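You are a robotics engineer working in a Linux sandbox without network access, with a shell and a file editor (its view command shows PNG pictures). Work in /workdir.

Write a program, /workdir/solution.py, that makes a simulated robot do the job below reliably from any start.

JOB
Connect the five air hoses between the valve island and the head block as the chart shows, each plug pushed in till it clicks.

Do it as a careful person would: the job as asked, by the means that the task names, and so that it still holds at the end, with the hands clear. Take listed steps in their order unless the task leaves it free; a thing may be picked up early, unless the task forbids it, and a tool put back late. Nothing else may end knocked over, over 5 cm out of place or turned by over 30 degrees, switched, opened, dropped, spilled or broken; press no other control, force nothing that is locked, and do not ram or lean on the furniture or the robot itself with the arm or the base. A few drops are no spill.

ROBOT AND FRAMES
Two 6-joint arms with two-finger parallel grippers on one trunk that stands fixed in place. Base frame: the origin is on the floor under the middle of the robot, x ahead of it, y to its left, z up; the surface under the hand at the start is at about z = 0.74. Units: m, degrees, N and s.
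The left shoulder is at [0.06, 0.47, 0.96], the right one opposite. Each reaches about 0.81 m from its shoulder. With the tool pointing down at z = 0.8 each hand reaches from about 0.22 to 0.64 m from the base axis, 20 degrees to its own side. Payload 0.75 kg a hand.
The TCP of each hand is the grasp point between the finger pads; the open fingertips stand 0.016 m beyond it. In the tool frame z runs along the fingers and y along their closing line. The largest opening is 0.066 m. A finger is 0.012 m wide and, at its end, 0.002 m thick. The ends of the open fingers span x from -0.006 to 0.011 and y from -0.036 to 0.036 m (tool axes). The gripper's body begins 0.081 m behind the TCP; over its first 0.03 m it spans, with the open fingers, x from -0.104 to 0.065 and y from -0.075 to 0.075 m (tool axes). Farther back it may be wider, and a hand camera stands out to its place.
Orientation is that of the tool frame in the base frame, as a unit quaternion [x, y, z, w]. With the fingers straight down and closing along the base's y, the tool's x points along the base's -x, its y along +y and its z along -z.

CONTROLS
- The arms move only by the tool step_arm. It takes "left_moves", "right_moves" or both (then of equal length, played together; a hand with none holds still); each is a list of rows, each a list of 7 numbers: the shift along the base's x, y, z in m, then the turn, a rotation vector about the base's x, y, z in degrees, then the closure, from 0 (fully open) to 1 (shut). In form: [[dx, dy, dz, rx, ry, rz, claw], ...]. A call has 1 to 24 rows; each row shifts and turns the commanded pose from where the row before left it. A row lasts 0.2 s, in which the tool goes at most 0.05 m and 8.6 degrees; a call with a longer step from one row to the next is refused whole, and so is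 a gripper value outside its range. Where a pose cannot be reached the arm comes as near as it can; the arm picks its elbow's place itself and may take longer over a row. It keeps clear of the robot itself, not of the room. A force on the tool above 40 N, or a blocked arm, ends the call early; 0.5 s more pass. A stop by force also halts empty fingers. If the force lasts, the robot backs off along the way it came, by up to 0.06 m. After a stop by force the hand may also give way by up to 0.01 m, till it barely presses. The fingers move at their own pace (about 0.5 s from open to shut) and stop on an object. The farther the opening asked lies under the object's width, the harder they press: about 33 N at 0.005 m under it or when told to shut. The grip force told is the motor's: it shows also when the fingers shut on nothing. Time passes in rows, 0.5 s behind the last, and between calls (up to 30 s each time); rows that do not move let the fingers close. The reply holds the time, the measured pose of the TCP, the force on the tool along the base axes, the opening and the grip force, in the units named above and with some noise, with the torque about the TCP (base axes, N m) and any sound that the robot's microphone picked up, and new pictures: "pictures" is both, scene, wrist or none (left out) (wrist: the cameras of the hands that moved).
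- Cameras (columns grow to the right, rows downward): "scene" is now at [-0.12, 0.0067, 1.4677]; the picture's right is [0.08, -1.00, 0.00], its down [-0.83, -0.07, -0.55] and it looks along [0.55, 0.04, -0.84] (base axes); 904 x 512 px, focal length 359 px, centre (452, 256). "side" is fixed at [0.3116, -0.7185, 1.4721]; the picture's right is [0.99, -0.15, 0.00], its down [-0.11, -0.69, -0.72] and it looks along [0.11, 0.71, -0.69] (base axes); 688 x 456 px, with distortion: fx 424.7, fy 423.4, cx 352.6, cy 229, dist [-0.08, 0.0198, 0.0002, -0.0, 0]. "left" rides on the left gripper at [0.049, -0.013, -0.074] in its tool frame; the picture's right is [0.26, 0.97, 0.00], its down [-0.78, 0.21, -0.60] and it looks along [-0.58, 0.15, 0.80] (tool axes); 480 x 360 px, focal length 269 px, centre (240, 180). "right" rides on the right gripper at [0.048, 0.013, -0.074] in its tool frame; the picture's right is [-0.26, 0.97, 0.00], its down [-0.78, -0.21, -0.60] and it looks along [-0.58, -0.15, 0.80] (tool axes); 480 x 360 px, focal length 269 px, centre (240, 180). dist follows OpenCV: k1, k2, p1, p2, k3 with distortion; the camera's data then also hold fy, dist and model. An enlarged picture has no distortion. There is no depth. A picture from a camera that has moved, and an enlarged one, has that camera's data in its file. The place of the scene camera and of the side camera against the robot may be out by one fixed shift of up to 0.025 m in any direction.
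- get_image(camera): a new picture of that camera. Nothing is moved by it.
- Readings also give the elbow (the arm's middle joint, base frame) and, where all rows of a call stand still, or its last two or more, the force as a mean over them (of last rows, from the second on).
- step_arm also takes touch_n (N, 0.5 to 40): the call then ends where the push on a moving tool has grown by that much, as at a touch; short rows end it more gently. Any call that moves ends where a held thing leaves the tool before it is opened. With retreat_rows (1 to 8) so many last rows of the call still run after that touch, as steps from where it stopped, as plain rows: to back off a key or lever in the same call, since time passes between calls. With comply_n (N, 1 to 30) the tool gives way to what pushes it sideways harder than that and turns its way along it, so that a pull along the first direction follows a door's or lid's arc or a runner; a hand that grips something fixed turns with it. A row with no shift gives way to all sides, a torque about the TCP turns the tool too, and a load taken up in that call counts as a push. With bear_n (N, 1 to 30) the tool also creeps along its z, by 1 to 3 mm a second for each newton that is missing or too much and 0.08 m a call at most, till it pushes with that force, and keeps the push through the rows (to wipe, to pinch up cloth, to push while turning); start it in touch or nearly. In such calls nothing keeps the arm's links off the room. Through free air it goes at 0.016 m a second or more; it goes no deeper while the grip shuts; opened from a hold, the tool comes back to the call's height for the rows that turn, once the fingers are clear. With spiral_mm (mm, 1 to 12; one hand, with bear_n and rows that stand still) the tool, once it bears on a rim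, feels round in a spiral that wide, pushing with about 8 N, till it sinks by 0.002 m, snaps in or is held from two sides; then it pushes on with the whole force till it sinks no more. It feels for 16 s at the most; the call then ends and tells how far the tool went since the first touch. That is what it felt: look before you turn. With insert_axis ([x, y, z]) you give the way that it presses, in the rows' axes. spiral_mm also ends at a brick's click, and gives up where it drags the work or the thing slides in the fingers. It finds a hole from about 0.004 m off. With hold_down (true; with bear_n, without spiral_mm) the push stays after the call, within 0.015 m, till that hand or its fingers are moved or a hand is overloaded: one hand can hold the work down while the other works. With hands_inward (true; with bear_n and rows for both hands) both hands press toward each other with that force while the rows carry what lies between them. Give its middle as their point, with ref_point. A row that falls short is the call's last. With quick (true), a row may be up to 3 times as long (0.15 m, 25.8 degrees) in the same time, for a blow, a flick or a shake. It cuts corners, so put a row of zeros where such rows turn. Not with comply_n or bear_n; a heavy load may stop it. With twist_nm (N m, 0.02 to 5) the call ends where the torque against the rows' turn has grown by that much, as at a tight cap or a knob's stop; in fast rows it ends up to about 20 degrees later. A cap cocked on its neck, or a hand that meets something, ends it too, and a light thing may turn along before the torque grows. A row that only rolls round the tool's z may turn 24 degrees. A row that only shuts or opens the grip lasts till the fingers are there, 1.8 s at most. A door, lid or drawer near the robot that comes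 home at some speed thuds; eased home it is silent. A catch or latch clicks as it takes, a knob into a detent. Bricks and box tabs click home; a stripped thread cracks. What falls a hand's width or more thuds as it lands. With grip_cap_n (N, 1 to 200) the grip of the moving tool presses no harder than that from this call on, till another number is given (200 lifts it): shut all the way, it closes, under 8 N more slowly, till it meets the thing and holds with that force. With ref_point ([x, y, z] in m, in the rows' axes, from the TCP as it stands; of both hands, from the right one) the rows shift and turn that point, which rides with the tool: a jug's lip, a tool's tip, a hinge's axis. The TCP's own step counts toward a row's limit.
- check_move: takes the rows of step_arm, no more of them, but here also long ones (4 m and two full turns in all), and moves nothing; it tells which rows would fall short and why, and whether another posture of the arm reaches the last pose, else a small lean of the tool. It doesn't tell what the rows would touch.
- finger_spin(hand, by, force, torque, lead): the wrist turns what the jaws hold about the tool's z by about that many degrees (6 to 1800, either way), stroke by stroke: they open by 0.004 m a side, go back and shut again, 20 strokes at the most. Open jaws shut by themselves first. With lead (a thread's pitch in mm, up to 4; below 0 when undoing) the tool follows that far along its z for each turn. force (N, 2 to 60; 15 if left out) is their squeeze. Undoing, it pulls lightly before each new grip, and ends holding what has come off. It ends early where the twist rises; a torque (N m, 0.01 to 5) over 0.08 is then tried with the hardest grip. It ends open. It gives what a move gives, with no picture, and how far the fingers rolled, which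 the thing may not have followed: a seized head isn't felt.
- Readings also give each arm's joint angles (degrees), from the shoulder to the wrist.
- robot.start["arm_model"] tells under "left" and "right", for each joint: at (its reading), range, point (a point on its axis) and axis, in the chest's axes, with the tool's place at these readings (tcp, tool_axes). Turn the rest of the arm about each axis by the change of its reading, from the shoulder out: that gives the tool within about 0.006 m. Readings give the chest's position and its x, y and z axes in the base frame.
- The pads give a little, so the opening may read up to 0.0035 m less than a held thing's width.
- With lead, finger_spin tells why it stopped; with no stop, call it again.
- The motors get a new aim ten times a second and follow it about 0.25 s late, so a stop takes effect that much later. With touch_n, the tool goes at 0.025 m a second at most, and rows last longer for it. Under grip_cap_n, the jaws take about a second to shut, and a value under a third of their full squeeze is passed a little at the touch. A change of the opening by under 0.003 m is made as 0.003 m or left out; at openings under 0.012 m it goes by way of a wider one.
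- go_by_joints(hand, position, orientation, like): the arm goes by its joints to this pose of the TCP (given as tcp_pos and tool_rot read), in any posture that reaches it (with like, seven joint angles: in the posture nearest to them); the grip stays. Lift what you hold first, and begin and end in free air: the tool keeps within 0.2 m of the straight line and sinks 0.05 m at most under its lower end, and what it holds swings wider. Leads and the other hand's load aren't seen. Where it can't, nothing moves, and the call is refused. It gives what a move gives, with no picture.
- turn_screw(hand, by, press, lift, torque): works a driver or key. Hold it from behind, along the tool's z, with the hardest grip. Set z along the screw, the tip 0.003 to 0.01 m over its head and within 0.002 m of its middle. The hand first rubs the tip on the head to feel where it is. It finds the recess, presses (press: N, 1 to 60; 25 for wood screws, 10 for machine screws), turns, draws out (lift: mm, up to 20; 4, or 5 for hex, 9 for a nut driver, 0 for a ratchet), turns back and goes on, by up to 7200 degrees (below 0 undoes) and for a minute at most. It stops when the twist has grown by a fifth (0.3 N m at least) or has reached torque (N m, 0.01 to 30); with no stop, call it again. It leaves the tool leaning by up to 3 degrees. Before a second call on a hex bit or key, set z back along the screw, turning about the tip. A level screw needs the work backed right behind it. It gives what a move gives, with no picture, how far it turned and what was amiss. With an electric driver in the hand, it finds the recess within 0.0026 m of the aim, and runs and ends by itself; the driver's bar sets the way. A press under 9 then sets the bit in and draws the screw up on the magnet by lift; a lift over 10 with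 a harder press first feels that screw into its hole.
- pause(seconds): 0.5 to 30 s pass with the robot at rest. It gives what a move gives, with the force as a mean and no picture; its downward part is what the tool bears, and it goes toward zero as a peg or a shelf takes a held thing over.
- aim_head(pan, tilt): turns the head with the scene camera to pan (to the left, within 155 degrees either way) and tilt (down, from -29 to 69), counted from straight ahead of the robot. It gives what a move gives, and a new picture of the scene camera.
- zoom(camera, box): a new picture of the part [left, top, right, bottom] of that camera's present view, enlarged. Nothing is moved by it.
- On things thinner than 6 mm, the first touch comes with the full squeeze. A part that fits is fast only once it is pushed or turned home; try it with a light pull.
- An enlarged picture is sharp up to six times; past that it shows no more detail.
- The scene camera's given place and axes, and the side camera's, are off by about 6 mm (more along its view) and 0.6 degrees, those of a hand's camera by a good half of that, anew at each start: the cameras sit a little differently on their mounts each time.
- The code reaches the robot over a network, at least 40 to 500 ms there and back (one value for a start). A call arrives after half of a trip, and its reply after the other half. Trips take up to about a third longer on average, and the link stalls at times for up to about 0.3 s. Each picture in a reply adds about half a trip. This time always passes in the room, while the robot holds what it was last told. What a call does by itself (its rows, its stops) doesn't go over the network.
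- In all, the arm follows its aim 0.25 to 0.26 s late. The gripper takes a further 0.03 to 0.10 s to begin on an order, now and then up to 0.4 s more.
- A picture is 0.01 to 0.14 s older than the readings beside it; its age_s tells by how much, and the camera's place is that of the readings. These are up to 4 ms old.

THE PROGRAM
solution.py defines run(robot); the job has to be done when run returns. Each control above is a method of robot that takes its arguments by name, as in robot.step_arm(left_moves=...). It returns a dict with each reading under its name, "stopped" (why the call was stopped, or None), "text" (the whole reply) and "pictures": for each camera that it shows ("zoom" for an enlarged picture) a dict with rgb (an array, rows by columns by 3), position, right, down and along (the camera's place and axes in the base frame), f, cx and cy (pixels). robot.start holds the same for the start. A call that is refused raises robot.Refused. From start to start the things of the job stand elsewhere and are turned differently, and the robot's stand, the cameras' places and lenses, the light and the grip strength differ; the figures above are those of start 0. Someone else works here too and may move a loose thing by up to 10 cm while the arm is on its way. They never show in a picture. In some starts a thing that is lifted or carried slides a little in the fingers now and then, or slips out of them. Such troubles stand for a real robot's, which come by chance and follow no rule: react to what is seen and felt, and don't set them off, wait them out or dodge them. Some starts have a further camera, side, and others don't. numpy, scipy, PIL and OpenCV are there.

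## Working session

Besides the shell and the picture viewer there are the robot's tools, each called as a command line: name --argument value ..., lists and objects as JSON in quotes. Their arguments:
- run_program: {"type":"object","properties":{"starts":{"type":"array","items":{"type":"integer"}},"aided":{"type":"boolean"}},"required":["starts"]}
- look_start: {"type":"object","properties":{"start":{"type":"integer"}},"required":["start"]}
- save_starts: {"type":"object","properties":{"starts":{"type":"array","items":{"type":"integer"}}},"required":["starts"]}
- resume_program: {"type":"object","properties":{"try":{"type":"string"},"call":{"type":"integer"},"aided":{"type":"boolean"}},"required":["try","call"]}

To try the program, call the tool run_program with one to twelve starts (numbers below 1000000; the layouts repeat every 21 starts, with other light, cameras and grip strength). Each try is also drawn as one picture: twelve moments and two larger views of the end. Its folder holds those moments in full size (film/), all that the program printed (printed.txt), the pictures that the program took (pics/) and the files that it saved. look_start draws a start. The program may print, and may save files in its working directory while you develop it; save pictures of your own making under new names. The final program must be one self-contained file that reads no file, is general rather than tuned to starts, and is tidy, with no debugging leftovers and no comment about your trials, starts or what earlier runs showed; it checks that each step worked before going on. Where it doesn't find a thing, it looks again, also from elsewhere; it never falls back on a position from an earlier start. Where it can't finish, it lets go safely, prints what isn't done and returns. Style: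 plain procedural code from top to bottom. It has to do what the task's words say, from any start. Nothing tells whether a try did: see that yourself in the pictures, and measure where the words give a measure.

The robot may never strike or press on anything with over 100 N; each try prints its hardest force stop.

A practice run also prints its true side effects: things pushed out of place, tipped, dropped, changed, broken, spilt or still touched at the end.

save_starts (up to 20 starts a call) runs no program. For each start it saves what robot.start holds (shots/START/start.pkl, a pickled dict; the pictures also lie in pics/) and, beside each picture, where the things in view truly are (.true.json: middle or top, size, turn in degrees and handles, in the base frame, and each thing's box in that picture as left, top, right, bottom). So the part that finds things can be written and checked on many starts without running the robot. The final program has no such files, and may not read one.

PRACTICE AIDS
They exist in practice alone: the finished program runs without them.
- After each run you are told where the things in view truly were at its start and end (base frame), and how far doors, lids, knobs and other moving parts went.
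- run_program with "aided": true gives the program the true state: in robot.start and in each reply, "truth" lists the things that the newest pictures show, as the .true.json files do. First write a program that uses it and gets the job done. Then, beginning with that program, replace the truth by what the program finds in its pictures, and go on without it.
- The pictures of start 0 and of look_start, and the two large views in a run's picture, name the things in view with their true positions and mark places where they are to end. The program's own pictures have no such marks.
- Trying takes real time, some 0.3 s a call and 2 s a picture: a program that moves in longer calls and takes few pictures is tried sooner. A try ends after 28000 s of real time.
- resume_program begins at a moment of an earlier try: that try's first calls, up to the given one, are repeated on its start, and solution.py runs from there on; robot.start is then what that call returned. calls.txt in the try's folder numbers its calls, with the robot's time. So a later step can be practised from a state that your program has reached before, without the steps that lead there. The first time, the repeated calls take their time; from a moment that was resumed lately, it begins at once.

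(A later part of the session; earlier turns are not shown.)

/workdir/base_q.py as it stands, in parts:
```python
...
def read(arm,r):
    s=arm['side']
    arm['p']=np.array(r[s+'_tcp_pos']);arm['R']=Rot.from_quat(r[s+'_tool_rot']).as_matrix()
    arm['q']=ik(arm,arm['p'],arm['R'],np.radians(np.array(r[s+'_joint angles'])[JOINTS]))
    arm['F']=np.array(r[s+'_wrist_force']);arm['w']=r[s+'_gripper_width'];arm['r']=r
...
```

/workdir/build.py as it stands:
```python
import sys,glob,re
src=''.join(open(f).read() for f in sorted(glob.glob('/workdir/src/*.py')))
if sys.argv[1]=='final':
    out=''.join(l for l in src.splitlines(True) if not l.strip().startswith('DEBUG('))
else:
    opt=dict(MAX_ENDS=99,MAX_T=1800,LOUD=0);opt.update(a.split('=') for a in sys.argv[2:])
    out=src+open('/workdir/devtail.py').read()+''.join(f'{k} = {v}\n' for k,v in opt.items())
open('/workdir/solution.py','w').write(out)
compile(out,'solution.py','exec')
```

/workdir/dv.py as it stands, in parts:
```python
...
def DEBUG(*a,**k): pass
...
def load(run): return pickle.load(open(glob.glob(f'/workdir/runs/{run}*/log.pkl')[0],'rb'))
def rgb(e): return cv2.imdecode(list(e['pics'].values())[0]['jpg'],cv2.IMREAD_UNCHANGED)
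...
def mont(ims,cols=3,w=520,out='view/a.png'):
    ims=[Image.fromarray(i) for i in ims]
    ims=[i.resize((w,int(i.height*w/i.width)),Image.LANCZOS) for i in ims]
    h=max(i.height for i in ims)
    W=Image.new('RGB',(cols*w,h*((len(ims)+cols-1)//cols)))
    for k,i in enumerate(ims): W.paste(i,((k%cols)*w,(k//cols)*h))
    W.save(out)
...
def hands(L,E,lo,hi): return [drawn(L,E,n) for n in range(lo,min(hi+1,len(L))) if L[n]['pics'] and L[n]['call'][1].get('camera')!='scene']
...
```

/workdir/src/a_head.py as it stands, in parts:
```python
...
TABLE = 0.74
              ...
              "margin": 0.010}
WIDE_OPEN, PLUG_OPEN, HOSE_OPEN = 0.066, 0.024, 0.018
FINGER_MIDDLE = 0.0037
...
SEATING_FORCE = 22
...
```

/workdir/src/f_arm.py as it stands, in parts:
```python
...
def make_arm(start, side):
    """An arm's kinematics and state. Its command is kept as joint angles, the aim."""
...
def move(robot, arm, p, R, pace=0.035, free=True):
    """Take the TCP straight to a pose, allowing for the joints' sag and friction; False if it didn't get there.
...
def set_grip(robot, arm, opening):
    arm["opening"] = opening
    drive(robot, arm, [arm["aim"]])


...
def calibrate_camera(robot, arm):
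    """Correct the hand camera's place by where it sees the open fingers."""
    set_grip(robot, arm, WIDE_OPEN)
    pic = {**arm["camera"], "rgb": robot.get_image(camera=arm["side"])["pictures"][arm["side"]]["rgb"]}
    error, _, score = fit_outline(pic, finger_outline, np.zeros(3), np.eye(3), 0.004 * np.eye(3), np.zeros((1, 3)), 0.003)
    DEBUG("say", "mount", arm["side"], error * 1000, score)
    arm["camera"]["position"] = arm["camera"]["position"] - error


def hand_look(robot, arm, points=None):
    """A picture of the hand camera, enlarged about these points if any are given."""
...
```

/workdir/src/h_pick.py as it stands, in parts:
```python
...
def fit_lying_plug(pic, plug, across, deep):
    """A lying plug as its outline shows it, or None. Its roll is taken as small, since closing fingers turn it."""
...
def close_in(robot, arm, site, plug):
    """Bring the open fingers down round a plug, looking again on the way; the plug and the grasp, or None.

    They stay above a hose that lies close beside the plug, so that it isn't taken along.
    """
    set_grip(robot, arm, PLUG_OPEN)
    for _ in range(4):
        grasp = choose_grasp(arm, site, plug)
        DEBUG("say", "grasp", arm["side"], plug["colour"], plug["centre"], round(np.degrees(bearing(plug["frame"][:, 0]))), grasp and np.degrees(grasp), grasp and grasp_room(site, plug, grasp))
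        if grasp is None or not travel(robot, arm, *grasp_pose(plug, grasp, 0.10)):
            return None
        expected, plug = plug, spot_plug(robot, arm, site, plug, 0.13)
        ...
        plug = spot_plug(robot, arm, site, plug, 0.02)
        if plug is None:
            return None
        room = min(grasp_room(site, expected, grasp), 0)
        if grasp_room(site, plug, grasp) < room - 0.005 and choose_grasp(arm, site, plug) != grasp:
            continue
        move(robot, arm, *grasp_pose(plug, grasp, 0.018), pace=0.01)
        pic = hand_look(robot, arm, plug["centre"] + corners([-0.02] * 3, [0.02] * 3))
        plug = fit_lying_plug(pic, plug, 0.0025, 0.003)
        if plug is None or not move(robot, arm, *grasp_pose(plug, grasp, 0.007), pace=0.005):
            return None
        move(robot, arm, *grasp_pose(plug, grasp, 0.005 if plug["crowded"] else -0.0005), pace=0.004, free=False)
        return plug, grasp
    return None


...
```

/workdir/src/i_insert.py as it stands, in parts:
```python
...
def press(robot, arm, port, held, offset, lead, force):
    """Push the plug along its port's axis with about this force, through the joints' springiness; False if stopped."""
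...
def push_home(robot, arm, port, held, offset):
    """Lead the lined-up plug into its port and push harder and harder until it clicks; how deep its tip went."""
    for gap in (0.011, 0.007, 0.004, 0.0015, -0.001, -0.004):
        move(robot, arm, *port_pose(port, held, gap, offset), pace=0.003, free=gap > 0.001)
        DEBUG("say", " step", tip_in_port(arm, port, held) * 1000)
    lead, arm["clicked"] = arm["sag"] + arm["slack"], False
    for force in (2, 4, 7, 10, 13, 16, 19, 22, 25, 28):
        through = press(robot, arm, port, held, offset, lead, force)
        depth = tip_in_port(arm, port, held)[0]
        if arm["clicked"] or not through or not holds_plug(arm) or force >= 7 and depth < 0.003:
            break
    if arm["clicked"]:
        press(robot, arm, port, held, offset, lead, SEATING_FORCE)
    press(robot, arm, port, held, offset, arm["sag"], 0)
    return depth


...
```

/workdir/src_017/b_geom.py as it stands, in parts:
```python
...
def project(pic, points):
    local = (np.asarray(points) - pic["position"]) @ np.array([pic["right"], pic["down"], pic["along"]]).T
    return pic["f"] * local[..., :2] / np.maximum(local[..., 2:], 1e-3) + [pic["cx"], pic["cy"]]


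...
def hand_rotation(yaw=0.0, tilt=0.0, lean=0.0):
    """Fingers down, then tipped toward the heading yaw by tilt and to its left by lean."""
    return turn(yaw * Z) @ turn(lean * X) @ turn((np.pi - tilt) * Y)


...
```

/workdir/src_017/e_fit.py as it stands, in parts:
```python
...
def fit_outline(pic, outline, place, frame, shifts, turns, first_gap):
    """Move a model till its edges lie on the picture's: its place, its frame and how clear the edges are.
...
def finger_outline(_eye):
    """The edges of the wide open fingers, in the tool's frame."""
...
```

```bash
cd /workdir; export OMP_NUM_THREADS=1; python3 tr.py 018_start74 018_start75 018_start76 018_start77 018_start78 018_start79 018_start80 018_start81 018_start82 018_start84 018_start85 | grep -v " ok "; for f in runs/018_start*/trace.txt; do echo $f $(grep AGAIN $f | awk '{print $5}'); done
```

```text
== 018_start74
46 t91 e10 g(bluL 0.49,0.20 y90 0/0/-18).. l1.04 w13.6 LAY
74 t168 e10 g(bluR 0.48,-0.28 y-78 0/22/12)... w12.9 h(3,15 t22) LAY
490 t1135 e1 g(redR 0.32,-0.25 y-90 0/22/0)... w12.9 h(3,12 t22) h(3,12 t18) lined snap19 DONE miss AGAIN miss AGAIN miss AGAIN miss AGAIN miss AGAIN miss AGAIN miss AGAIN miss AGAIN miss AGAIN miss AGAIN
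== 018_start75
42 t65 e10 g(bluR 0.49,-0.24 y-90 20/22/12)... w13.0 h(1,16 t18) LAY
67 t126 e10 g(bluL 0.51,0.22 y72 0/0/-24).. g(bluL 0.51,0.21 y79 0/0/-32)... w13.1 FAR LAY
96 t197 e10 g(greL 0.47,0.23 y90 0/22/-12)... w13.0 h(3,14 t24) h(3,14 t22) h(2,15 t22) lined miss h(3,14 t22) h(2,15 t22) lined snap22 DONE
159 t319 e9 g(greR 0.50,-0.33 y-78 -10/22/6).. g(greR 0.51,-0.32 y-69 20/22/12)... w13.0 h(3,14 t19) h(3,15 t19) h(3,15 t20) h(3,15 t19) lined snap16 DONE
255 t511 e7 g(yelR 0.24,-0.36 y-90 -10/22/-12).. g(yelR 0.23,-0.36 y-87 0/0/-24)... w13.7 LAY
404 t787 e4 g(blaL 0.35,0.24 y90 0/22/0)... w12.8 h(5,12 t24) lined snap16 <STOP stopped in row 3 (left hand):> miss DONE
528 t986 e1 g(redL 0.30,0.12 y102 0/22/0)... w13.1 h(2,12 t28) h(2,12 t27) lined snap16 DONE miss AGAIN miss AGAIN miss AGAIN miss AGAIN miss AGAIN miss AGAIN miss AGAIN miss AGAIN miss AGAIN miss AGAIN
== 018_start76
122 t211 e8 g(bluL 0.54,0.23 y42 0/0/-32).. l1.08 w13.0 LAY
142 t264 e8 g(yelL 0.23,0.28 y90 20/22/12).. g(yelL 0.21,0.28 y94 0/0/24)... w13.6 LAY
461 t863 e1 g(redL 0.35,0.25 y60 0/22/0)... w12.8 h(3,13 t21) lined snap19 DONE miss AGAIN miss AGAIN miss AGAIN miss AGAIN miss AGAIN miss AGAIN miss AGAIN miss AGAIN miss AGAIN miss AGAIN
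== 018_start77
45 t77 e10 g(bluR 0.47,-0.26 y-90 10/22/12)... w13.2 h(2,16 t22) LAY
120 t253 e9 g(yelL 0.22,0.28 y90 0/0/24)... w13.7 LAY
143 t312 e9 g(yelR 0.21,-0.25 y-90 0/0/-24).. g(yelR 0.21,-0.25 y-87 0/0/-32)... w13.0 LAY
169 t364 e9 g(bluL 0.49,0.22 y84 -20/22/-12).. g(bluL 0.50,0.21 y83 180/22/0)... w12.7 LAY
533 t1074 e1 g(bluR 0.43,-0.26 y-96 0/22/0)... w12.7 h(3,12 t22) lined snap16 DONE miss AGAIN miss AGAIN miss AGAIN miss AGAIN miss AGAIN miss AGAIN miss AGAIN miss AGAIN miss AGAIN miss AGAIN miss AGAIN
== 018_start78
39 t48 e10 g(bluL 0.50,0.27 y78 0/10/-24).. l1.09 w13.4 LAY
101 t172 e9 g(blaL 0.24,0.31 y102 0/22/12)... w13.2 h(3,15 t22) h(3,15 t22)!0.91 lined snap16 DONE
432 t817 e1 g(blaR 0.32,-0.17 y-60 0/22/0)... w12.8 h(2,11 t22) h(2,12 t17) lined snap16 DONE miss AGAIN miss AGAIN miss AGAIN miss AGAIN miss AGAIN miss AGAIN miss AGAIN miss AGAIN miss AGAIN miss AGAIN
== 018_start79
81 t124 e9 g(bluR 0.45,-0.21 y-90 0/22/6).. g(bluR 0.46,-0.21 y-94 0/22/12)... w12.9 h(2,15 t23) h(2,15 t22) h(2,15 t23) h(2,15 t22) lined miss h(2,15 t22) lined snap22 DONE
189 t341 e7 g(bluL 0.51,0.31 y78 0/0/0).. g(bluL 0.51,0.31 y71 10/0/-6)... w12.9 LAY
473 t868 e1 g(blaL 0.30,0.26 y96 0/22/0). g(blaL 0.31,0.27 y80 0/22/0)... w12.9 h(3,12 t23) lined snap19 DONE miss AGAIN miss AGAIN miss AGAIN miss AGAIN miss AGAIN miss AGAIN miss AGAIN miss AGAIN miss AGAIN miss AGAIN
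== 018_start80
49 t91 e10 g(greR 0.49,-0.21 y-90 10/22/12).. g(greR 0.48,-0.22 y-100 20/22/12)... w13.0 h(1,16 t23) LAY
87 t188 e10 g(greL 0.49,0.22 y78 -20/22/-12)... w13.3 h(0,16 t22) LAY
119 t271 e10 g(redR 0.17,-0.17 y-126 )
131 t313 e10 g(yelL 0.21,0.19 y96 0/10/24)... w13.6 LAY
158 t383 e10 DRAG(red 0.172 -0.169 0.742 'right',   0.258, -0.02 , 0.747 ) w2.8 LAY
182 t427 e10 g(redR 0.23,-0.08 y-102 0/22/-12)... w13.3 h(4,14 t23) h(4,10 t16) LAY
586 t1223 e1 g(yelR 0.27,-0.25 y-120 0/22/-6)... w13.0 h(3,13 t24) h(2,13 t23) lined snap16 DONE miss AGAIN miss AGAIN miss AGAIN miss AGAIN miss AGAIN miss AGAIN miss AGAIN miss AGAIN miss AGAIN miss AGAIN
== 018_start81
127 t265 e8 g(bluR 0.51,-0.27 y-72 10/0/24)... w13.7 LAY
148 t325 e8 g(yelR 0.25,-0.29 y-102 0/22/-6).. l.96 <STOP stopped in row 3 (right hand):> w0.0
246 t573 e6 DRAG(yellow 0.234 -0.284 0.747 'right',   0.243, -0.233, 0.747 ) w2.5 LAY
480 t1047 e1 g(redL 0.34,0.25 y54 0/22/0)... w12.6 h(2,12 t23) lined snap16 DONE miss AGAIN miss AGAIN miss AGAIN miss AGAIN miss AGAIN miss AGAIN miss AGAIN miss AGAIN miss AGAIN miss AGAIN
== 018_start82
42 t67 e10 g(yelL 0.23,0.27 y84 0/0/18)... w13.3 LAY
65 t121 e10 g(bluR 0.42,-0.23 y-96 0/22/0)... w13.0 h(2,12 t21) lined snap13 <STOP stopped in row 3 (right hand):> miss DONE
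108 t217 e9 g(yelR 0.21,-0.23 y-96 0/0/-32)... w13.3 LAY
458 t914 e1 g(yelL 0.29,0.19 y90 0/22/0)... w12.8 h(2,11 t23) lined snap19 DONE miss AGAIN miss AGAIN miss AGAIN miss AGAIN miss AGAIN miss AGAIN miss AGAIN miss AGAIN miss AGAIN miss AGAIN
== 018_start84
121 t240 e8 g(yelR 0.24,-0.23 y-72 0/0/-18)... w13.6 LAY
281 t612 e5 g(bluL 0.55,0.27 y42 -20/22/-12).. g(bluL 0.56,0.27 y42 0/0/-12)... w13.4 LAY
475 t987 e1 g(yelR 0.31,-0.28 y-108 0/22/0)... w12.9 h(2,12 t24) lined snap19 DONE miss AGAIN miss AGAIN miss AGAIN miss AGAIN miss AGAIN miss AGAIN miss AGAIN miss AGAIN miss AGAIN miss AGAIN
== 018_start85
42 t83 e10 g(bluR 0.49,-0.13 y-84 20/22/12)... w13.0 h(1,18 t22) LAY
67 t148 e10 g(yelR 0.23,-0.12 y-96 -10/22/-12).. g(yelR 0.22,-0.12 y-97 0/10/-24)... w13.4 LAY
468 t1067 e1 g(bluR 0.43,-0.16 y-66 0/22/0)... w12.6 h(4,13 t22) lined snap19 DONE miss AGAIN miss AGAIN miss AGAIN miss AGAIN miss AGAIN miss AGAIN miss AGAIN miss AGAIN miss AGAIN miss AGAIN
runs/018_start73/trace.txt
runs/018_start74/trace.txt 0.7 0.7 0.8 0.2 -0.1 0.8 0.2 0.3 0.4 0.6
runs/018_start75/trace.txt 0.3 0.4 0.2 0.1 -0.1 0.2 0.0 -0.2 0.0 1.0
runs/018_start76/trace.txt -0.1 0.1 -0.0 1.0 0.1 0.0 -0.3 0.4 0.3 0.7
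runs/018_start77/trace.txt 0.0 -0.1 0.6 0.2 0.5 0.5 2.1 0.2 0.0 0.3 0.3
runs/018_start78/trace.txt 0.1 0.5 0.4 0.1 0.2 0.6 0.2 0.2 0.4 0.7
runs/018_start79/trace.txt 0.5 -0.2 0.1 0.2 -0.1 0.0 -0.2 -0.0 0.4 0.5
runs/018_start80/trace.txt 0.4 0.4 0.8 0.9 0.5 0.1 0.2 0.0 0.2 0.3
runs/018_start81/trace.txt 0.2 0.6 0.9 0.5 0.3 0.7 0.3 -0.1 0.2 0.7
runs/018_start82/trace.txt 0.3 0.3 0.3 -0.2 0.2 0.3 0.2 0.1 0.6 0.1
runs/018_start84/trace.txt 0.2 0.3 0.3 0.5 0.2 0.3 0.4 0.1 0.3 0.5
runs/018_start85/trace.txt 0.4 0.4 0.2 0.4 0.2 0.1 0.2 0.4 0.1 0.4
```

```bash
cd /workdir; export OMP_NUM_THREADS=1; for f in runs/01[2-8]_start*/trace.txt; do echo $f $(grep mount $f | cut -c19- | sed 's/\(\.[0-9][0-9]\)[0-9]*/\1/g'); done | sed 's/runs.//;s/.trace.txt//'; python3 - <<'E'
from dv import *
L,E=load('018_start73')
L2,_=load('018_start74')
ims=[]
for LL,n,side in ((L,2,'left'),(L,5,'right'),(L2,2,'left')):
    st={**LL[0],'pictures':{c:{**p,'rgb':cv2.imdecode(p['jpg'],-1)} for c,p in LL[0]['pics'].items()}}
    arm=make_arm(st,side)
    pic={**arm['camera'],'rgb':rgb(LL[n])}
    err,_,sc_=fit_outline(pic, finger_outline, np.zeros(3), np.eye(3), 0.004 * np.eye(3), np.zeros((1, 3)), 0.003)
    im=cv2.resize((255*(pic['rgb']/255.)**.6).astype('uint8'),None,fx=2,fy=2)
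    for e,c in ((err,(0,255,255)),(0*err,(255,0,255))):
        for l in project(pic,finger_outline(0)[0]+e)*2: cv2.line(im,tuple(l[0].astype(int)),tuple(l[1].astype(int)),c,1)
    ims.append(im)
mont(ims,2,780)
E
```

```text
012_start0 left [ 2.99 0.86 -0.30] 2.46 right [ 6.33 -4.35 -5.63] 2.31
012_start33 left [-2.27 -1.29 3.30] 2.42 right [ 2.26 2.77 -2.51] 2.25
012_start34 left [1.87 0.93 0.94] 2.12 right [ 8.77 0.62 -7.66] 2.22
012_start35 left [ 0.03 0.36 -0.54] 2.56 right [-0.40 1.26 -2.48] 2.54
013_start42 left [2.77 3.65 0.32] 2.23 right [-2.59 1.13 2.70] 2.47
013_start43 left [-8.66 -0.92 4.94] 1.73 right [-1.11 2.70 -0.56] 2.20
013_start44 left [-2.79 -0.60 -2.37] 2.29 right [-3.32 0.97 -1.94] 2.46
013_start45 left [-5.53 2.53 4.79] 2.16 right [ 0.68 -2.08 -4.51] 2.19
013_start46 left [-1.16 -1.40 2.51] 2.38 right [ 1.33 3.81 -8.86] 2.15
013_start47 left [-1.83 -1.34 1.99] 2.53 right [ 0.22 -1.62 0.44] 2.34
013_start48 left [ 1.17 1.22 -1.04] 2.13 right [-0.71 -1.40 -2.46] 2.51
013_start49 left [-7.80 1.42 -0.66] 2.01 right [-1.06 -1.57 6.78] 2.44
014_start50 left [10.24 -0.65 -5.6 ] 2.38 right [ 0.19 0.59 -3.22] 2.35
014_start51 left [ 3.94 3.04 -5.43] 2.24 right [ 1.43 -1.82 2.20] 2.47
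014_start52 left [-1.14 -1.91 2.49] 2.45 right [ 2.63 3.76 -3.86] 2.45
014_start53 left [-1.79 0.63 1.48] 2.31 right [0.36 1.91 1.05] 2.35
014_start54 left [-1.77 -2.47 -0.77 ] 2.14 right [ 0.94 0.30 -1.21] 2.52
014_start55 left [-1.43 1.19 2.38] 2.16 right [-3.91 3.65 7.40] 2.38
014_start56 left [ 1.53 -0.54 -3.65] 2.34 right [-3.53 1.92 2.10] 2.41
014_start57 left [-7.92 2.97 6.75] 2.08 right [-6.22 0.19 -3.07 ] 2.27
014_start58 left [ 1.7 -0.75 3.56] 1.99 right [-4.01 3.56 1.15 ] 2.40
014_start59 left [ 5.24 -1.82 -7.23] 1.91 right [-3.26 0.47 3.61] 1.79
015_start60 left [ 0.47 -1.25 -2.25 ] 2.48 right [-2.20 -0.68 0.38] 2.56
015_start61 left [-8.70 0.37 7.76] 2.16 right [-2.85 0.98 -1.00] 2.18
015_start63 left [-2.59 -0.57 -3.00] 2.24 right [1.31 2.61 3.31] 2.41
015_start64 left [-1.50 3.15 3.11] 1.53 right [ 1.27 1.93 -4.10] 2.20
015_start65 left [ 2.04 -0.89 -0.93] 2.07 right [-1.19 1.13 -2.64] 2.38
015_start66 left [ 5.09 2.30 -3.50] 2.08 right [ 0.87 3.03 -1.42] 2.20
015_start67 left [ 0.79 -1.33 -0.12] 1.99 right [1.63 0.73 1.60] 2.08
015_start68 left [-0.72 -1.43 2.71] 2.47 right [-3.02 1.22 0.69] 2.29
015_start69 left [-2.69 -1.22 -0.71] 1.92 right [-0.95 -1.14 -1.18] 2.41
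015_start70 left [-1.09 2.12 -2.82] 2.09 right [-1.67 -0.83 -2.99] 2.34
015_start71 left [ 0.45 0.01 -3.43] 2.23 right [ 5.35 0.39 -3.25] 2.49
015_start72 left [ 0.22 2.40 -2.63 ] 2.29 right [-1.86 1.22 0.98] 2.19
016_start69
017_start68
018_start73 left [ 2.47 3.71 -6.8 ] 1.34 right [-0.50 -4.00 -2.08] 2.41
018_start74 left [ 1.10 -0.90 -3.26] 2.27 right [ 0.20 -0.99 5.11] 2.47
018_start75 left [-3.82 5.04 -1.65] 2.22 right [ 2.36 2.88 -4.41] 2.29
018_start76 left [-1.05 1.46 -2.02] 2.08 right [-2.76 -1.23 -0.08] 2.31
018_start77 left [-8.46 4.07 0.52] 2.21 right [-2.65 1.13 0.15] 2.30
018_start78 left [0.40 0.75 2.07 ] 2.15 right [2.63 2.76 1.36] 2.62
018_start79 left [-3.00 -0.73 2.01] 1.92 right [-2.33 0.79 3.07] 2.48
018_start80 left [ 2.91 -1.01 -5.59] 2.11 right [-0.44 1.91 -5.67] 2.26
018_start81 left [-7.74 -0.27 2.01] 2.30 right [-6.55 -4.06 5.09] 2.23
018_start82 left [-1.28 -0.33 1.15] 2.12 right [-3.85 -3.15 0.75] 2.30
018_start84 left [ 0.24 -4.85 5.43] 2.43 right [-3.75 3.16 -1.58] 2.64
018_start85 left [-1.36 0.36 0.45] 1.76 right [-0.39 -2.76 0.65] 2.21
```

View /workdir/view/a.png

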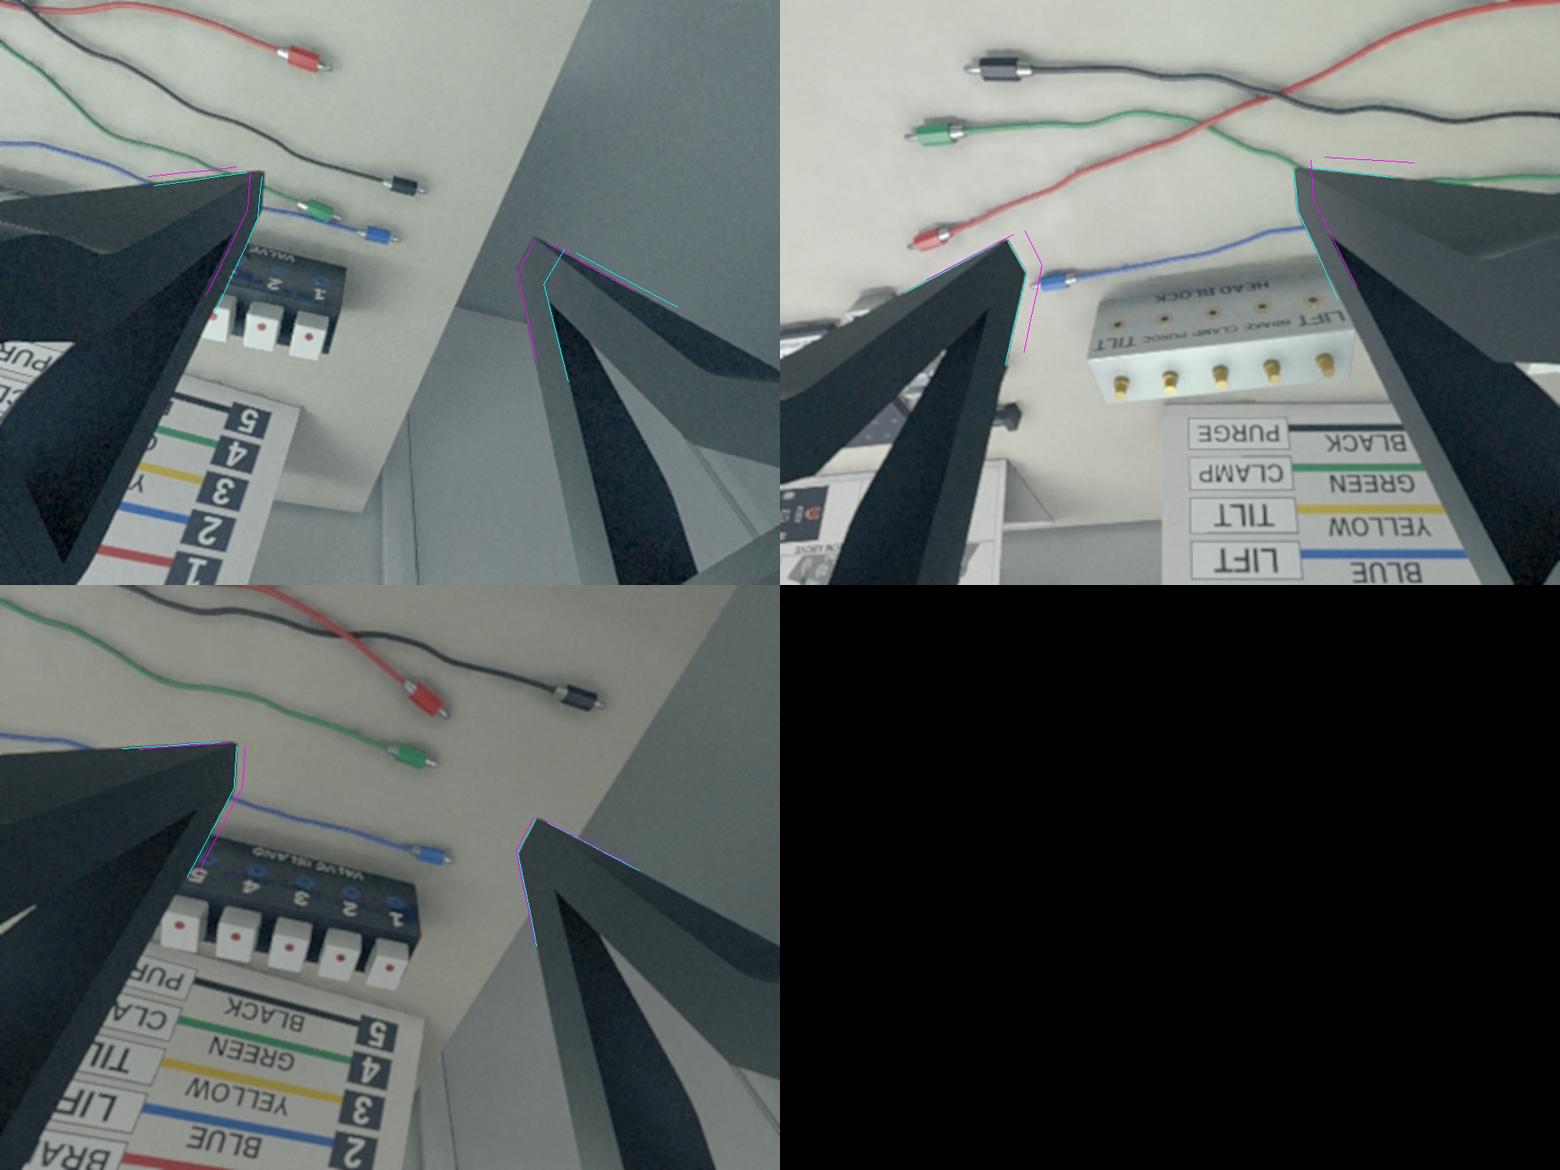

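```bash
cd /workdir; export OMP_NUM_THREADS=1; grep -B4 -A3 STOP runs/018_start75/trace.txt runs/018_start82/trace.txt -h | cut -c1-140;  grep -B8 -A2 STOP runs/018_start81/trace.txt -h | cut -c1-160; python3 - <<'E'
import glob,re,numpy as np
A=[];B=[];S=[]
for f in sorted(glob.glob('runs/018*/trace.txt')):
    prev=None;again=False
    for l in open(f):
        w=l.split()
        if len(w)>2 and w[2]=='regrip': again=True
        if len(w)>2 and w[2]=='press':
            m=[float(x) for x in re.findall(r'-?\d+\.?\d*',l.split('press')[1])]
            F=np.linalg.norm(m[4:7])
            if again and m[0]==22: B.append(F)
            elif prev and prev[1] and m[0]==22: A.append((F,m[1]-prev[0][1],prev[0][0]))
            if 'snap' in l: S.append((m[0],F))
            prev=(m,'snap' in l)
A=np.array(A);S=np.array(S)
print(np.percentile(A[:,0],[0,5,25,50,75,95,100]),np.percentile(B,[0,5,25,50,75,95,100]))
print(np.percentile(A[:,1],[0,5,25,50,75,95,100]))
print(np.unique(S[:,0],return_counts=True),np.percentile(S[:,1],[0,5,25,50,75,95,100]))
E
```

```text
 435  838.5   press 7 [ 8.193  0.45  -0.642] [-16.9, 7.9, 2.7] 
 436  839.7   press 10 [ 8.692  0.386 -0.55 ] [-21.4, 7.7, 2.6] 
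 437  840.9   press 13 [11.115  0.245 -0.229] [-18.5, 4.5, 0.6] 
 438  842.1   press 16 [13.545  0.115 -0.522] [-27.1, 12.4, 1.7] ['heard: snap']
 439  843.4 STOP stopped in row 3 (left hand): the force on the tool passed its limit at 40 N (the readings are from after the stop); the co
 439  843.4   press 22 [13.778 -0.091 -1.224] [0.1, -1.2, 3.1] 
 440  844.6   press 0 [13.438 -0.009 -0.996] [-9.7, 9.9, -2.8] 
 442  847.6 DONE black valve 1
--
  95  181.5   press 4 [ 4.416  0.423 -0.573] [-10.6, -5.5, 1.8] 
  96  182.8   press 7 [ 7.797  0.1   -0.422] [-5.8, 1.9, 1.9] 
  97  184.1   press 10 [ 9.122  0.196 -0.574] [-19.9, -7.1, 2.8] 
  98  185.4   press 13 [14.175  0.06  -0.368] [-21.0, -5.1, -0.5] ['heard: snap']
  99  186.9 STOP stopped in row 3 (right hand): the force on the tool passed its limit at 40 N (the readings are from after the stop); the c
  99  186.9   press 22 [13.854  1.264 -0.772] [3.6, 4.2, 2.3] 
 100  188.3   press 0 [13.508  1.112 -0.56 ] [-6.8, -6.9, -2.2] 
 102  191.5 DONE blue head 1
 152  349.7    truth blue [0.52, 0.134, 0.78] yaw -91.0 tilt 90 yellow [0.52, 0.092, 0.78] yaw -90.0 tilt 90
 152  349.7  lying 1.33 [ 0.256 -0.295  0.737] [ -2.702  -4.184 -10.316] [-2.02   2.582 -0.047]
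 152  349.7  cover 0.0
 154  354.5    truth blue [0.52, 0.134, 0.78] yaw -91.0 tilt 90 yellow [0.52, 0.092, 0.78] yaw -90.0 tilt 90
 154  354.5  lying 1.25 [ 0.252 -0.299  0.736] [-0.484  2.623 -0.607] [-2.972  4.008 -0.106]
 154  354.5  cover 0.0
 156  359.2    truth blue [0.52, 0.134, 0.78] yaw -91.0 tilt 90 yellow [0.52, 0.092, 0.78] yaw -90.0 tilt 90
 156  359.2  lying 0.96 [ 0.254 -0.293  0.741] [1.748 5.385 5.466] [-1.263  0.05   0.   ]
 158  364.4 STOP stopped in row 3 (right hand): the force on the tool passed its limit at 45 N (the readings are from after the stop); the commanded pose is now
 159  365.8  closed 0.0
 160  367.3 yellow head 1
[ 3.32565783 27.03254045 31.03264372 33.37977242 35.41705087 38.03771554
 39.26385106] [13.9089899  17.52430352 21.58014975 23.60804947 26.29384294 32.01130377
 35.82485171]
[-0.321    0.00165  0.19825  0.3175   0.46475  1.33905  1.555  ]
(array([ 0., 13., 16., 19., 22.]), array([ 1,  3, 56, 49,  6])) [ 6.34507683 15.6012314  18.23279721 20.35755388 22.41372301 26.10959939
 30.97531275]
```

```bash
cd /workdir; export OMP_NUM_THREADS=1; python3 - <<'E'
from dv import *
import re
ims=[]
L,E=load('018_start81');ims+=hands(L,E,152,157)
print([t for t in L[156]['truth'] if t['name']=='yellow plug'])
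R=[]
for f in sorted(glob.glob('runs/01[458]*/trace.txt')):
    if '73' in f: continue
    T=open(f).read().split('\n')
    T=[l for l in T if 'truth' not in l]
    for i,l in enumerate(T[:-2]):
        w=l.split()
        if len(w)>2 and w[2]=='lying' and 'cover' not in T[i+1] and 'lying' not in T[i+1]:
            m=[float(x) for x in re.findall(r'-?\d+\.?\d*',l.split('lying')[1])]
            R.append((m[0],np.linalg.norm(m[4:7]),f[5:16],int(w[0]),m[4:7],T[i+1][12:40]))
print(len(R),np.percentile([r[0] for r in R],[1,5,25,50]),np.percentile([r[1] for r in R],[50,75,95,99]))
for r in R:
    if r[0]<1.1 or r[1]>5: print(r)
for run,n in (('018_start74',54),('018_start76',130),('018_start78',47)):
    L,E=load(run);ims+=hands(L,E,n-1,n+2)[-1:]
mont(ims,3,520)
E
```

```text
[{'name': 'yellow plug', 'centre': [0.52, 0.092, 0.78], 'size': [0.015, 0.015, 0.044], 'yaw': -90.0, 'tilt': 90, 'foot_top_z': [0.77, 0.79]}, {'name': 'yellow plug', 'centre': [0.255, -0.295, 0.747], 'size': [0.015, 0.015, 0.044], 'yaw': -8.0, 'tilt': 90, 'foot_top_z': [0.737, 0.757]}]
392 [0.956 1.11  1.24  1.35 ] [2.738 3.58  5.428 8.015]
(1.09, np.float64(2.4645942870987914), '014_start51', 116, [-1.188, -1.46, 1.591], ' closed 0.0134')
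(1.22, np.float64(9.481089494356649), '014_start52', 79, [-4.571, -5.896, 5.851], ' closed 0.0126')
(0.82, np.float64(7.588643488792974), '014_start54', 669, [-2.846, 1.545, -6.863], 'blue head 7')
(1.3, np.float64(6.4471359532741355), '014_start54', 738, [-1.323, 4.028, 4.857], ' closed 0.0133')
(1.3, np.float64(5.614228620211328), '014_start57', 227, [1.673, 3.397, 4.145], ' closed 0.0129')
(1.43, np.float64(5.410247591376941), '014_start57', 295, [0.139, 2.757, 4.653], ' closed 0.0129')
(0.85, np.float64(52.321502377129804), '014_start58', 438, [5.851, -7.007, 51.519], 'red valve 2')
(1.02, np.float64(4.292975774448302), '014_start59', 100, [2.03, -0.465, 3.754], ' closed 0.0133')
(1.08, np.float64(2.1180495744906445), '014_start59', 142, [-0.53, 2.035, 0.253], ' closed 0.0137')
(1.38, np.float64(5.0018791468807), '014_start59', 265, [2.859, 2.395, 3.333], ' closed 0.0125')
(1.74, np.float64(5.713712365879122), '014_start59', 306, [3.435, -2.15, 4.028], ' closed 0.0129')
(1.16, np.float64(7.201954526376849), '014_start59', 361, [2.951, 5.608, 3.422], ' closed 0.0129')
(1.38, np.float64(7.055527336776466), '014_start59', 443, [2.224, 6.051, 2.867], ' closed 0.0125')
(1.42, np.float64(5.45069426770572), '014_start59', 541, [3.716, -2.344, 3.226], ' closed 0.0129')
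(1.2, np.float64(5.049880196598727), '014_start59', 589, [2.251, -2.417, 3.82], ' closed 0.0129')
(1.41, np.float64(6.080660654895979), '015_start61', 278, [2.297, 2.649, 4.968], ' closed 0.0127')
(1.61, np.float64(10.198988283158286), '015_start61', 332, [0.775, 6.756, 7.601], ' closed 0.0129')
(1.24, np.float64(5.378427744239017), '015_start61', 373, [2.365, 1.462, 4.604], ' closed 0.0127')
(1.42, np.float64(6.220044453217357), '015_start61', 494, [2.158, 3.158, 4.905], ' closed 0.0127')
(1.42, np.float64(6.705880553663329), '015_start64', 50, [-2.343, 4.161, 4.708], ' closed 0.013')
(0.92, np.float64(1.5887045036758725), '015_start66', 106, [-0.126, -0.691, 1.425], ' closed 0.0134')
(1.12, np.float64(5.233846959933009), '015_start66', 399, [-1.427, -3.651, 3.468], ' closed 0.0129')
(1.81, np.float64(5.091469827073514), '015_start66', 480, [3.04, 3.819, 1.448], ' closed 0.0134')
(1.84, np.float64(5.079363050619634), '015_start66', 562, [0.795, 3.82, 3.252], ' closed 0.0129')
(1.05, np.float64(2.015199741961079), '015_start67', 99, [-0.682, 1.041, 1.585], ' closed 0.0137')
(1.02, np.float64(2.613585468279161), '015_start67', 119, [-0.237, -2.334, 1.152], ' closed 0.0127')
(0.98, np.float64(1.8387367946500663), '015_start68', 50, [-0.236, 0.096, -1.821], ' closed 0.0129')
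(1.45, np.float64(5.998568996018967), '015_start68', 80, [-1.15, 4.073, 4.251], ' closed 0.0126')
(0.81, np.float64(6.0799347035967415), '015_start69', 483, [1.191, 3.61, 4.745], 'red valve 3')
(1.33, np.float64(6.14620224203532), '015_start70', 148, [-3.427, -2.872, 4.217], ' closed 0.0133')
(1.05, np.float64(0.8647091996735088), '015_start72', 177, [0.559, -0.379, -0.54], ' closed 0.0137')
(1.04, np.float64(1.2226356775425784), '018_start74', 54, [1.07, -0.147, -0.573], ' closed 0.0136')
(1.08, np.float64(3.336701065423752), '018_start76', 130, [1.254, -0.237, 3.083], ' closed 0.013')
(1.39, np.float64(6.445714622910326), '018_start77', 541, [0.556, 4.43, 4.649], ' closed 0.0127')
(1.09, np.float64(2.1821468786495557), '018_start78', 47, [0.56, 0.383, 2.074], ' closed 0.0134')
(1.2, np.float64(5.508797872494506), '018_start80', 426, [2.243, -2.506, 4.363], ' closed 0.013')
(1.19, np.float64(11.041442568795075), '018_start80', 553, [1.393, -6.211, 9.022], ' closed 0.0127')
(0.96, np.float64(7.86961784332632), '018_start81', 156, [1.748, 5.385, 5.466], 'STOP stopped in row 3 (right')
(1.64, np.float64(5.112858398195671), '018_start82', 303, [3.048, 1.021, 3.976], ' closed 0.013')
```

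View /workdir/view/a.png

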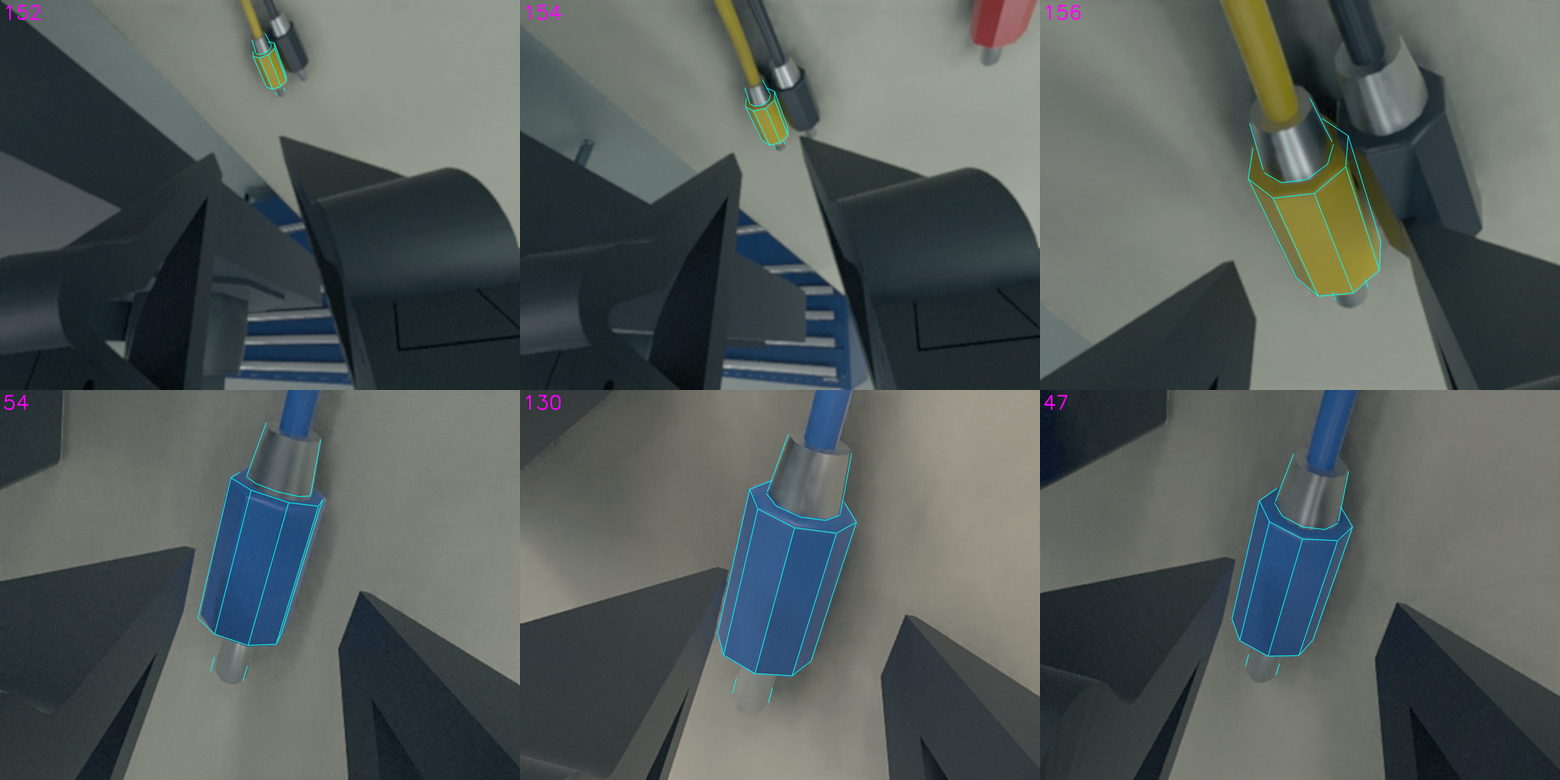

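```bash
cd /workdir; export OMP_NUM_THREADS=1; cp -r src src_018; python3 - <<'E'
def sub(f,a,b):
    s=open(f).read(); assert s.count(a)==1,(f,a,s.count(a)); open(f,'w').write(s.replace(a,b))
sub('src/f_arm.py','''    """Correct the hand camera's place by where it sees the open fingers."""
    set_grip(robot, arm, WIDE_OPEN)
    pic = {**arm["camera"], "rgb": robot.get_image(camera=arm["side"])["pictures"][arm["side"]]["rgb"]}
    error, _, score = fit_outline(pic, finger_outline, np.zeros(3), np.eye(3), 0.004 * np.eye(3), np.zeros((1, 3)), 0.003)
    DEBUG("say", "mount", arm["side"], error * 1000, score)
    arm["camera"]["position"] = arm["camera"]["position"] - error
''','''    """Correct the hand camera's place by the clearest of three views of the open fingers against the table."""
    set_grip(robot, arm, WIDE_OPEN)
    shifts, turns, fits = 0.004 * np.eye(3), np.zeros((1, 3)), []
    for x, y in ((0.30, 0.16), (0.33, 0.19), (0.30, 0.22)):
        move(robot, arm, np.array([x, y * arm["sign"], TABLE + 0.14]), hand_rotation())
        pic = {**arm["camera"], "rgb": hand_look(robot, arm)["rgb"]}
        fits.append(fit_outline(pic, finger_outline, np.zeros(3), np.eye(3), shifts, turns, 0.003))
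        DEBUG("say", "mount", arm["side"], fits[-1][0] * 1000, fits[-1][2])
    arm["camera"]["position"] = arm["camera"]["position"] - max(fits, key=lambda fit: fit[2])[0]
''')
sub('src/i_insert.py','''        press(robot, arm, port, held, offset, lead, SEATING_FORCE)
''','''        press(robot, arm, port, held, offset, lead, force + 2)
''')
sub('src/h_pick.py','''        plug = fit_lying_plug(pic, plug, 0.0025, 0.003)
        if plug is None or not move(''','''        if plug["crowded"]:
            set_grip(robot, arm, NARROW_OPEN)
        plug = fit_lying_plug(pic, plug, 0.0025, 0.003)
        if plug is None or not move(''')
sub('src/h_pick.py','''    They stay above a hose that lies close beside the plug, so that it isn't taken along.''','''    Where another hose or plug lies close beside it, they stay narrow and high, so that this isn't taken along.''')
sub('src/h_pick.py','HOSE_OPEN','NARROW_OPEN')
sub('src/a_head.py','HOSE_OPEN','NARROW_OPEN')
E
cat > t24.py <<'E'
from dv import *
real=np.random.default_rng
for f in sorted(glob.glob('runs/018*'))+sorted(glob.glob('runs/015*')):
    L,E=load(f[5:])
    st={**L[0],'pictures':{c:{**p,'rgb':cv2.imdecode(p['jpg'],-1)} for c,p in L[0]['pics'].items()}}
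    out=[]
    for n,side in ((2,'left'),(5,'right')):
        n=next(e['n'] for e in L if e['call'][0]=='get_image' and e['call'][1]['camera']==side)
        pic={**make_arm(st,side)['camera'],'rgb':rgb(L[n])}
        F=[]
        for s in range(5):
            np.random.default_rng=lambda _:real(s)
            e,_,c=fit_outline(pic, finger_outline, np.zeros(3), np.eye(3), 0.004 * np.eye(3), np.zeros((1, 3)), 0.003);F.append(np.r_[e*1000,c])
        F=np.array(F);b=F[F[:,3].argmax()]
        out+=[b.round(1),np.linalg.norm(F[:,:3]-b[:3],axis=1).round(1)]
    print(f[5:],*out)
E
python3 t24.py
```

```text
018_start73 [ 2.5  3.7 -6.8  1.3] [0.  0.1 0.  0.1 0. ] [-0.5 -4.  -2.1  2.4] [0. 0. 0. 0. 0.]
018_start74 [ 1.1 -0.9 -3.3  2.3] [0. 0. 0. 0. 0.] [ 0.2 -1.   5.1  2.5] [0. 0. 0. 0. 0.]
018_start75 [-3.8  5.  -1.7  2.2] [0. 0. 0. 0. 0.] [ 2.4  2.9 -4.4  2.3] [0. 0. 0. 0. 0.]
018_start76 [-1.1  1.5 -2.   2.1] [0. 0. 0. 0. 0.] [-2.8 -1.2 -0.1  2.3] [0. 0. 0. 0. 0.]
018_start77 [-8.5  4.1  0.5  2.2] [0. 0. 0. 0. 0.] [-2.7  1.1  0.2  2.3] [0. 0. 0. 0. 0.]
018_start78 [0.4 0.8 2.  2.2] [0. 0. 0. 0. 0.] [2.6 2.8 1.4 2.6] [0. 0. 0. 0. 0.]
018_start79 [-3.  -0.7  2.   1.9] [0. 0. 0. 0. 0.] [-2.3  0.8  3.1  2.5] [0. 0. 0. 0. 0.]
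018_start80 [ 2.9 -1.  -5.6  2.1] [0. 0. 0. 0. 0.] [-0.4  1.9 -5.7  2.3] [0. 0. 0. 0. 0.]
018_start81 [-7.8 -0.3  2.   2.3] [0. 0. 0. 0. 0.] [-6.6 -4.1  5.1  2.2] [0. 0. 0. 0. 0.]
018_start82 [-1.3 -0.3  1.2  2.1] [0. 0. 0. 0. 0.] [-3.9 -3.2  0.7  2.3] [0. 0. 0. 0. 0.]
018_start84 [ 0.2 -4.9  5.4  2.4] [0. 0. 0. 0. 0.] [-3.8  3.2 -1.6  2.6] [0. 0. 0. 0. 0.]
018_start85 [-1.4  0.4  0.5  1.8] [0. 0. 0. 0. 0.] [-0.4 -2.8  0.6  2.2] [0. 0. 0. 0. 0.]
015_start60 [ 0.5 -1.3 -2.3  2.5] [0. 0. 0. 0. 0.] [-2.2 -0.7  0.4  2.6] [0. 0. 0. 0. 0.]
015_start61 [-8.7  0.4  7.8  2.2] [0. 0. 0. 0. 0.] [-2.9  1.  -1.   2.2] [0. 0. 0. 0. 0.]
015_start63 [-2.6 -0.6 -3.   2.2] [0. 0. 0. 0. 0.] [1.3 2.6 3.3 2.4] [0. 0. 0. 0. 0.]
015_start64 [-1.5  3.2  3.1  1.5] [0. 0. 0. 0. 0.] [ 1.3  1.9 -4.1  2.2] [0. 0. 0. 0. 0.]
015_start65 [ 2.  -0.9 -0.9  2.1] [0. 0. 0. 0. 0.] [-1.2  1.1 -2.6  2.4] [0. 0. 0. 0. 0.]
015_start66 [ 5.1  2.3 -3.5  2.1] [0. 0. 0. 0. 0.] [ 0.9  3.  -1.4  2.2] [0. 0. 0. 0. 0.]
015_start67 [ 0.8 -1.3 -0.1  2. ] [0. 0. 0. 0. 0.] [1.6 0.7 1.6 2.1] [0. 0. 0. 0. 0.]
015_start68 [-0.7 -1.4  2.7  2.5] [0.  0.  0.  0.1 0. ] [-3.   1.2  0.7  2.3] [0. 0. 0. 0. 0.]
015_start69 [-2.7 -1.2 -0.7  1.9] [0. 0. 0. 0. 0.] [-1.  -1.1 -1.2  2.4] [0. 0. 0. 0. 0.]
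015_start70 [-1.1  2.1 -2.8  2.1] [0. 0. 0. 0. 0.] [-1.7 -0.8 -3.   2.3] [0. 0. 0. 0. 0.]
015_start71 [ 0.5  0.  -3.4  2.2] [0. 0. 0. 0. 0.] [ 5.4  0.4 -3.3  2.5] [0. 0. 0. 0. 0.]
015_start72 [ 0.2  2.4 -2.6  2.3] [0. 0. 0. 0. 0.] [-1.9  1.2  1.   2.2] [0. 0. 0. 0. 0.]
```

```bash
cd /workdir; export OMP_NUM_THREADS=1; python3 build.py dev MAX_T=2200
```

```text
(no output)
```

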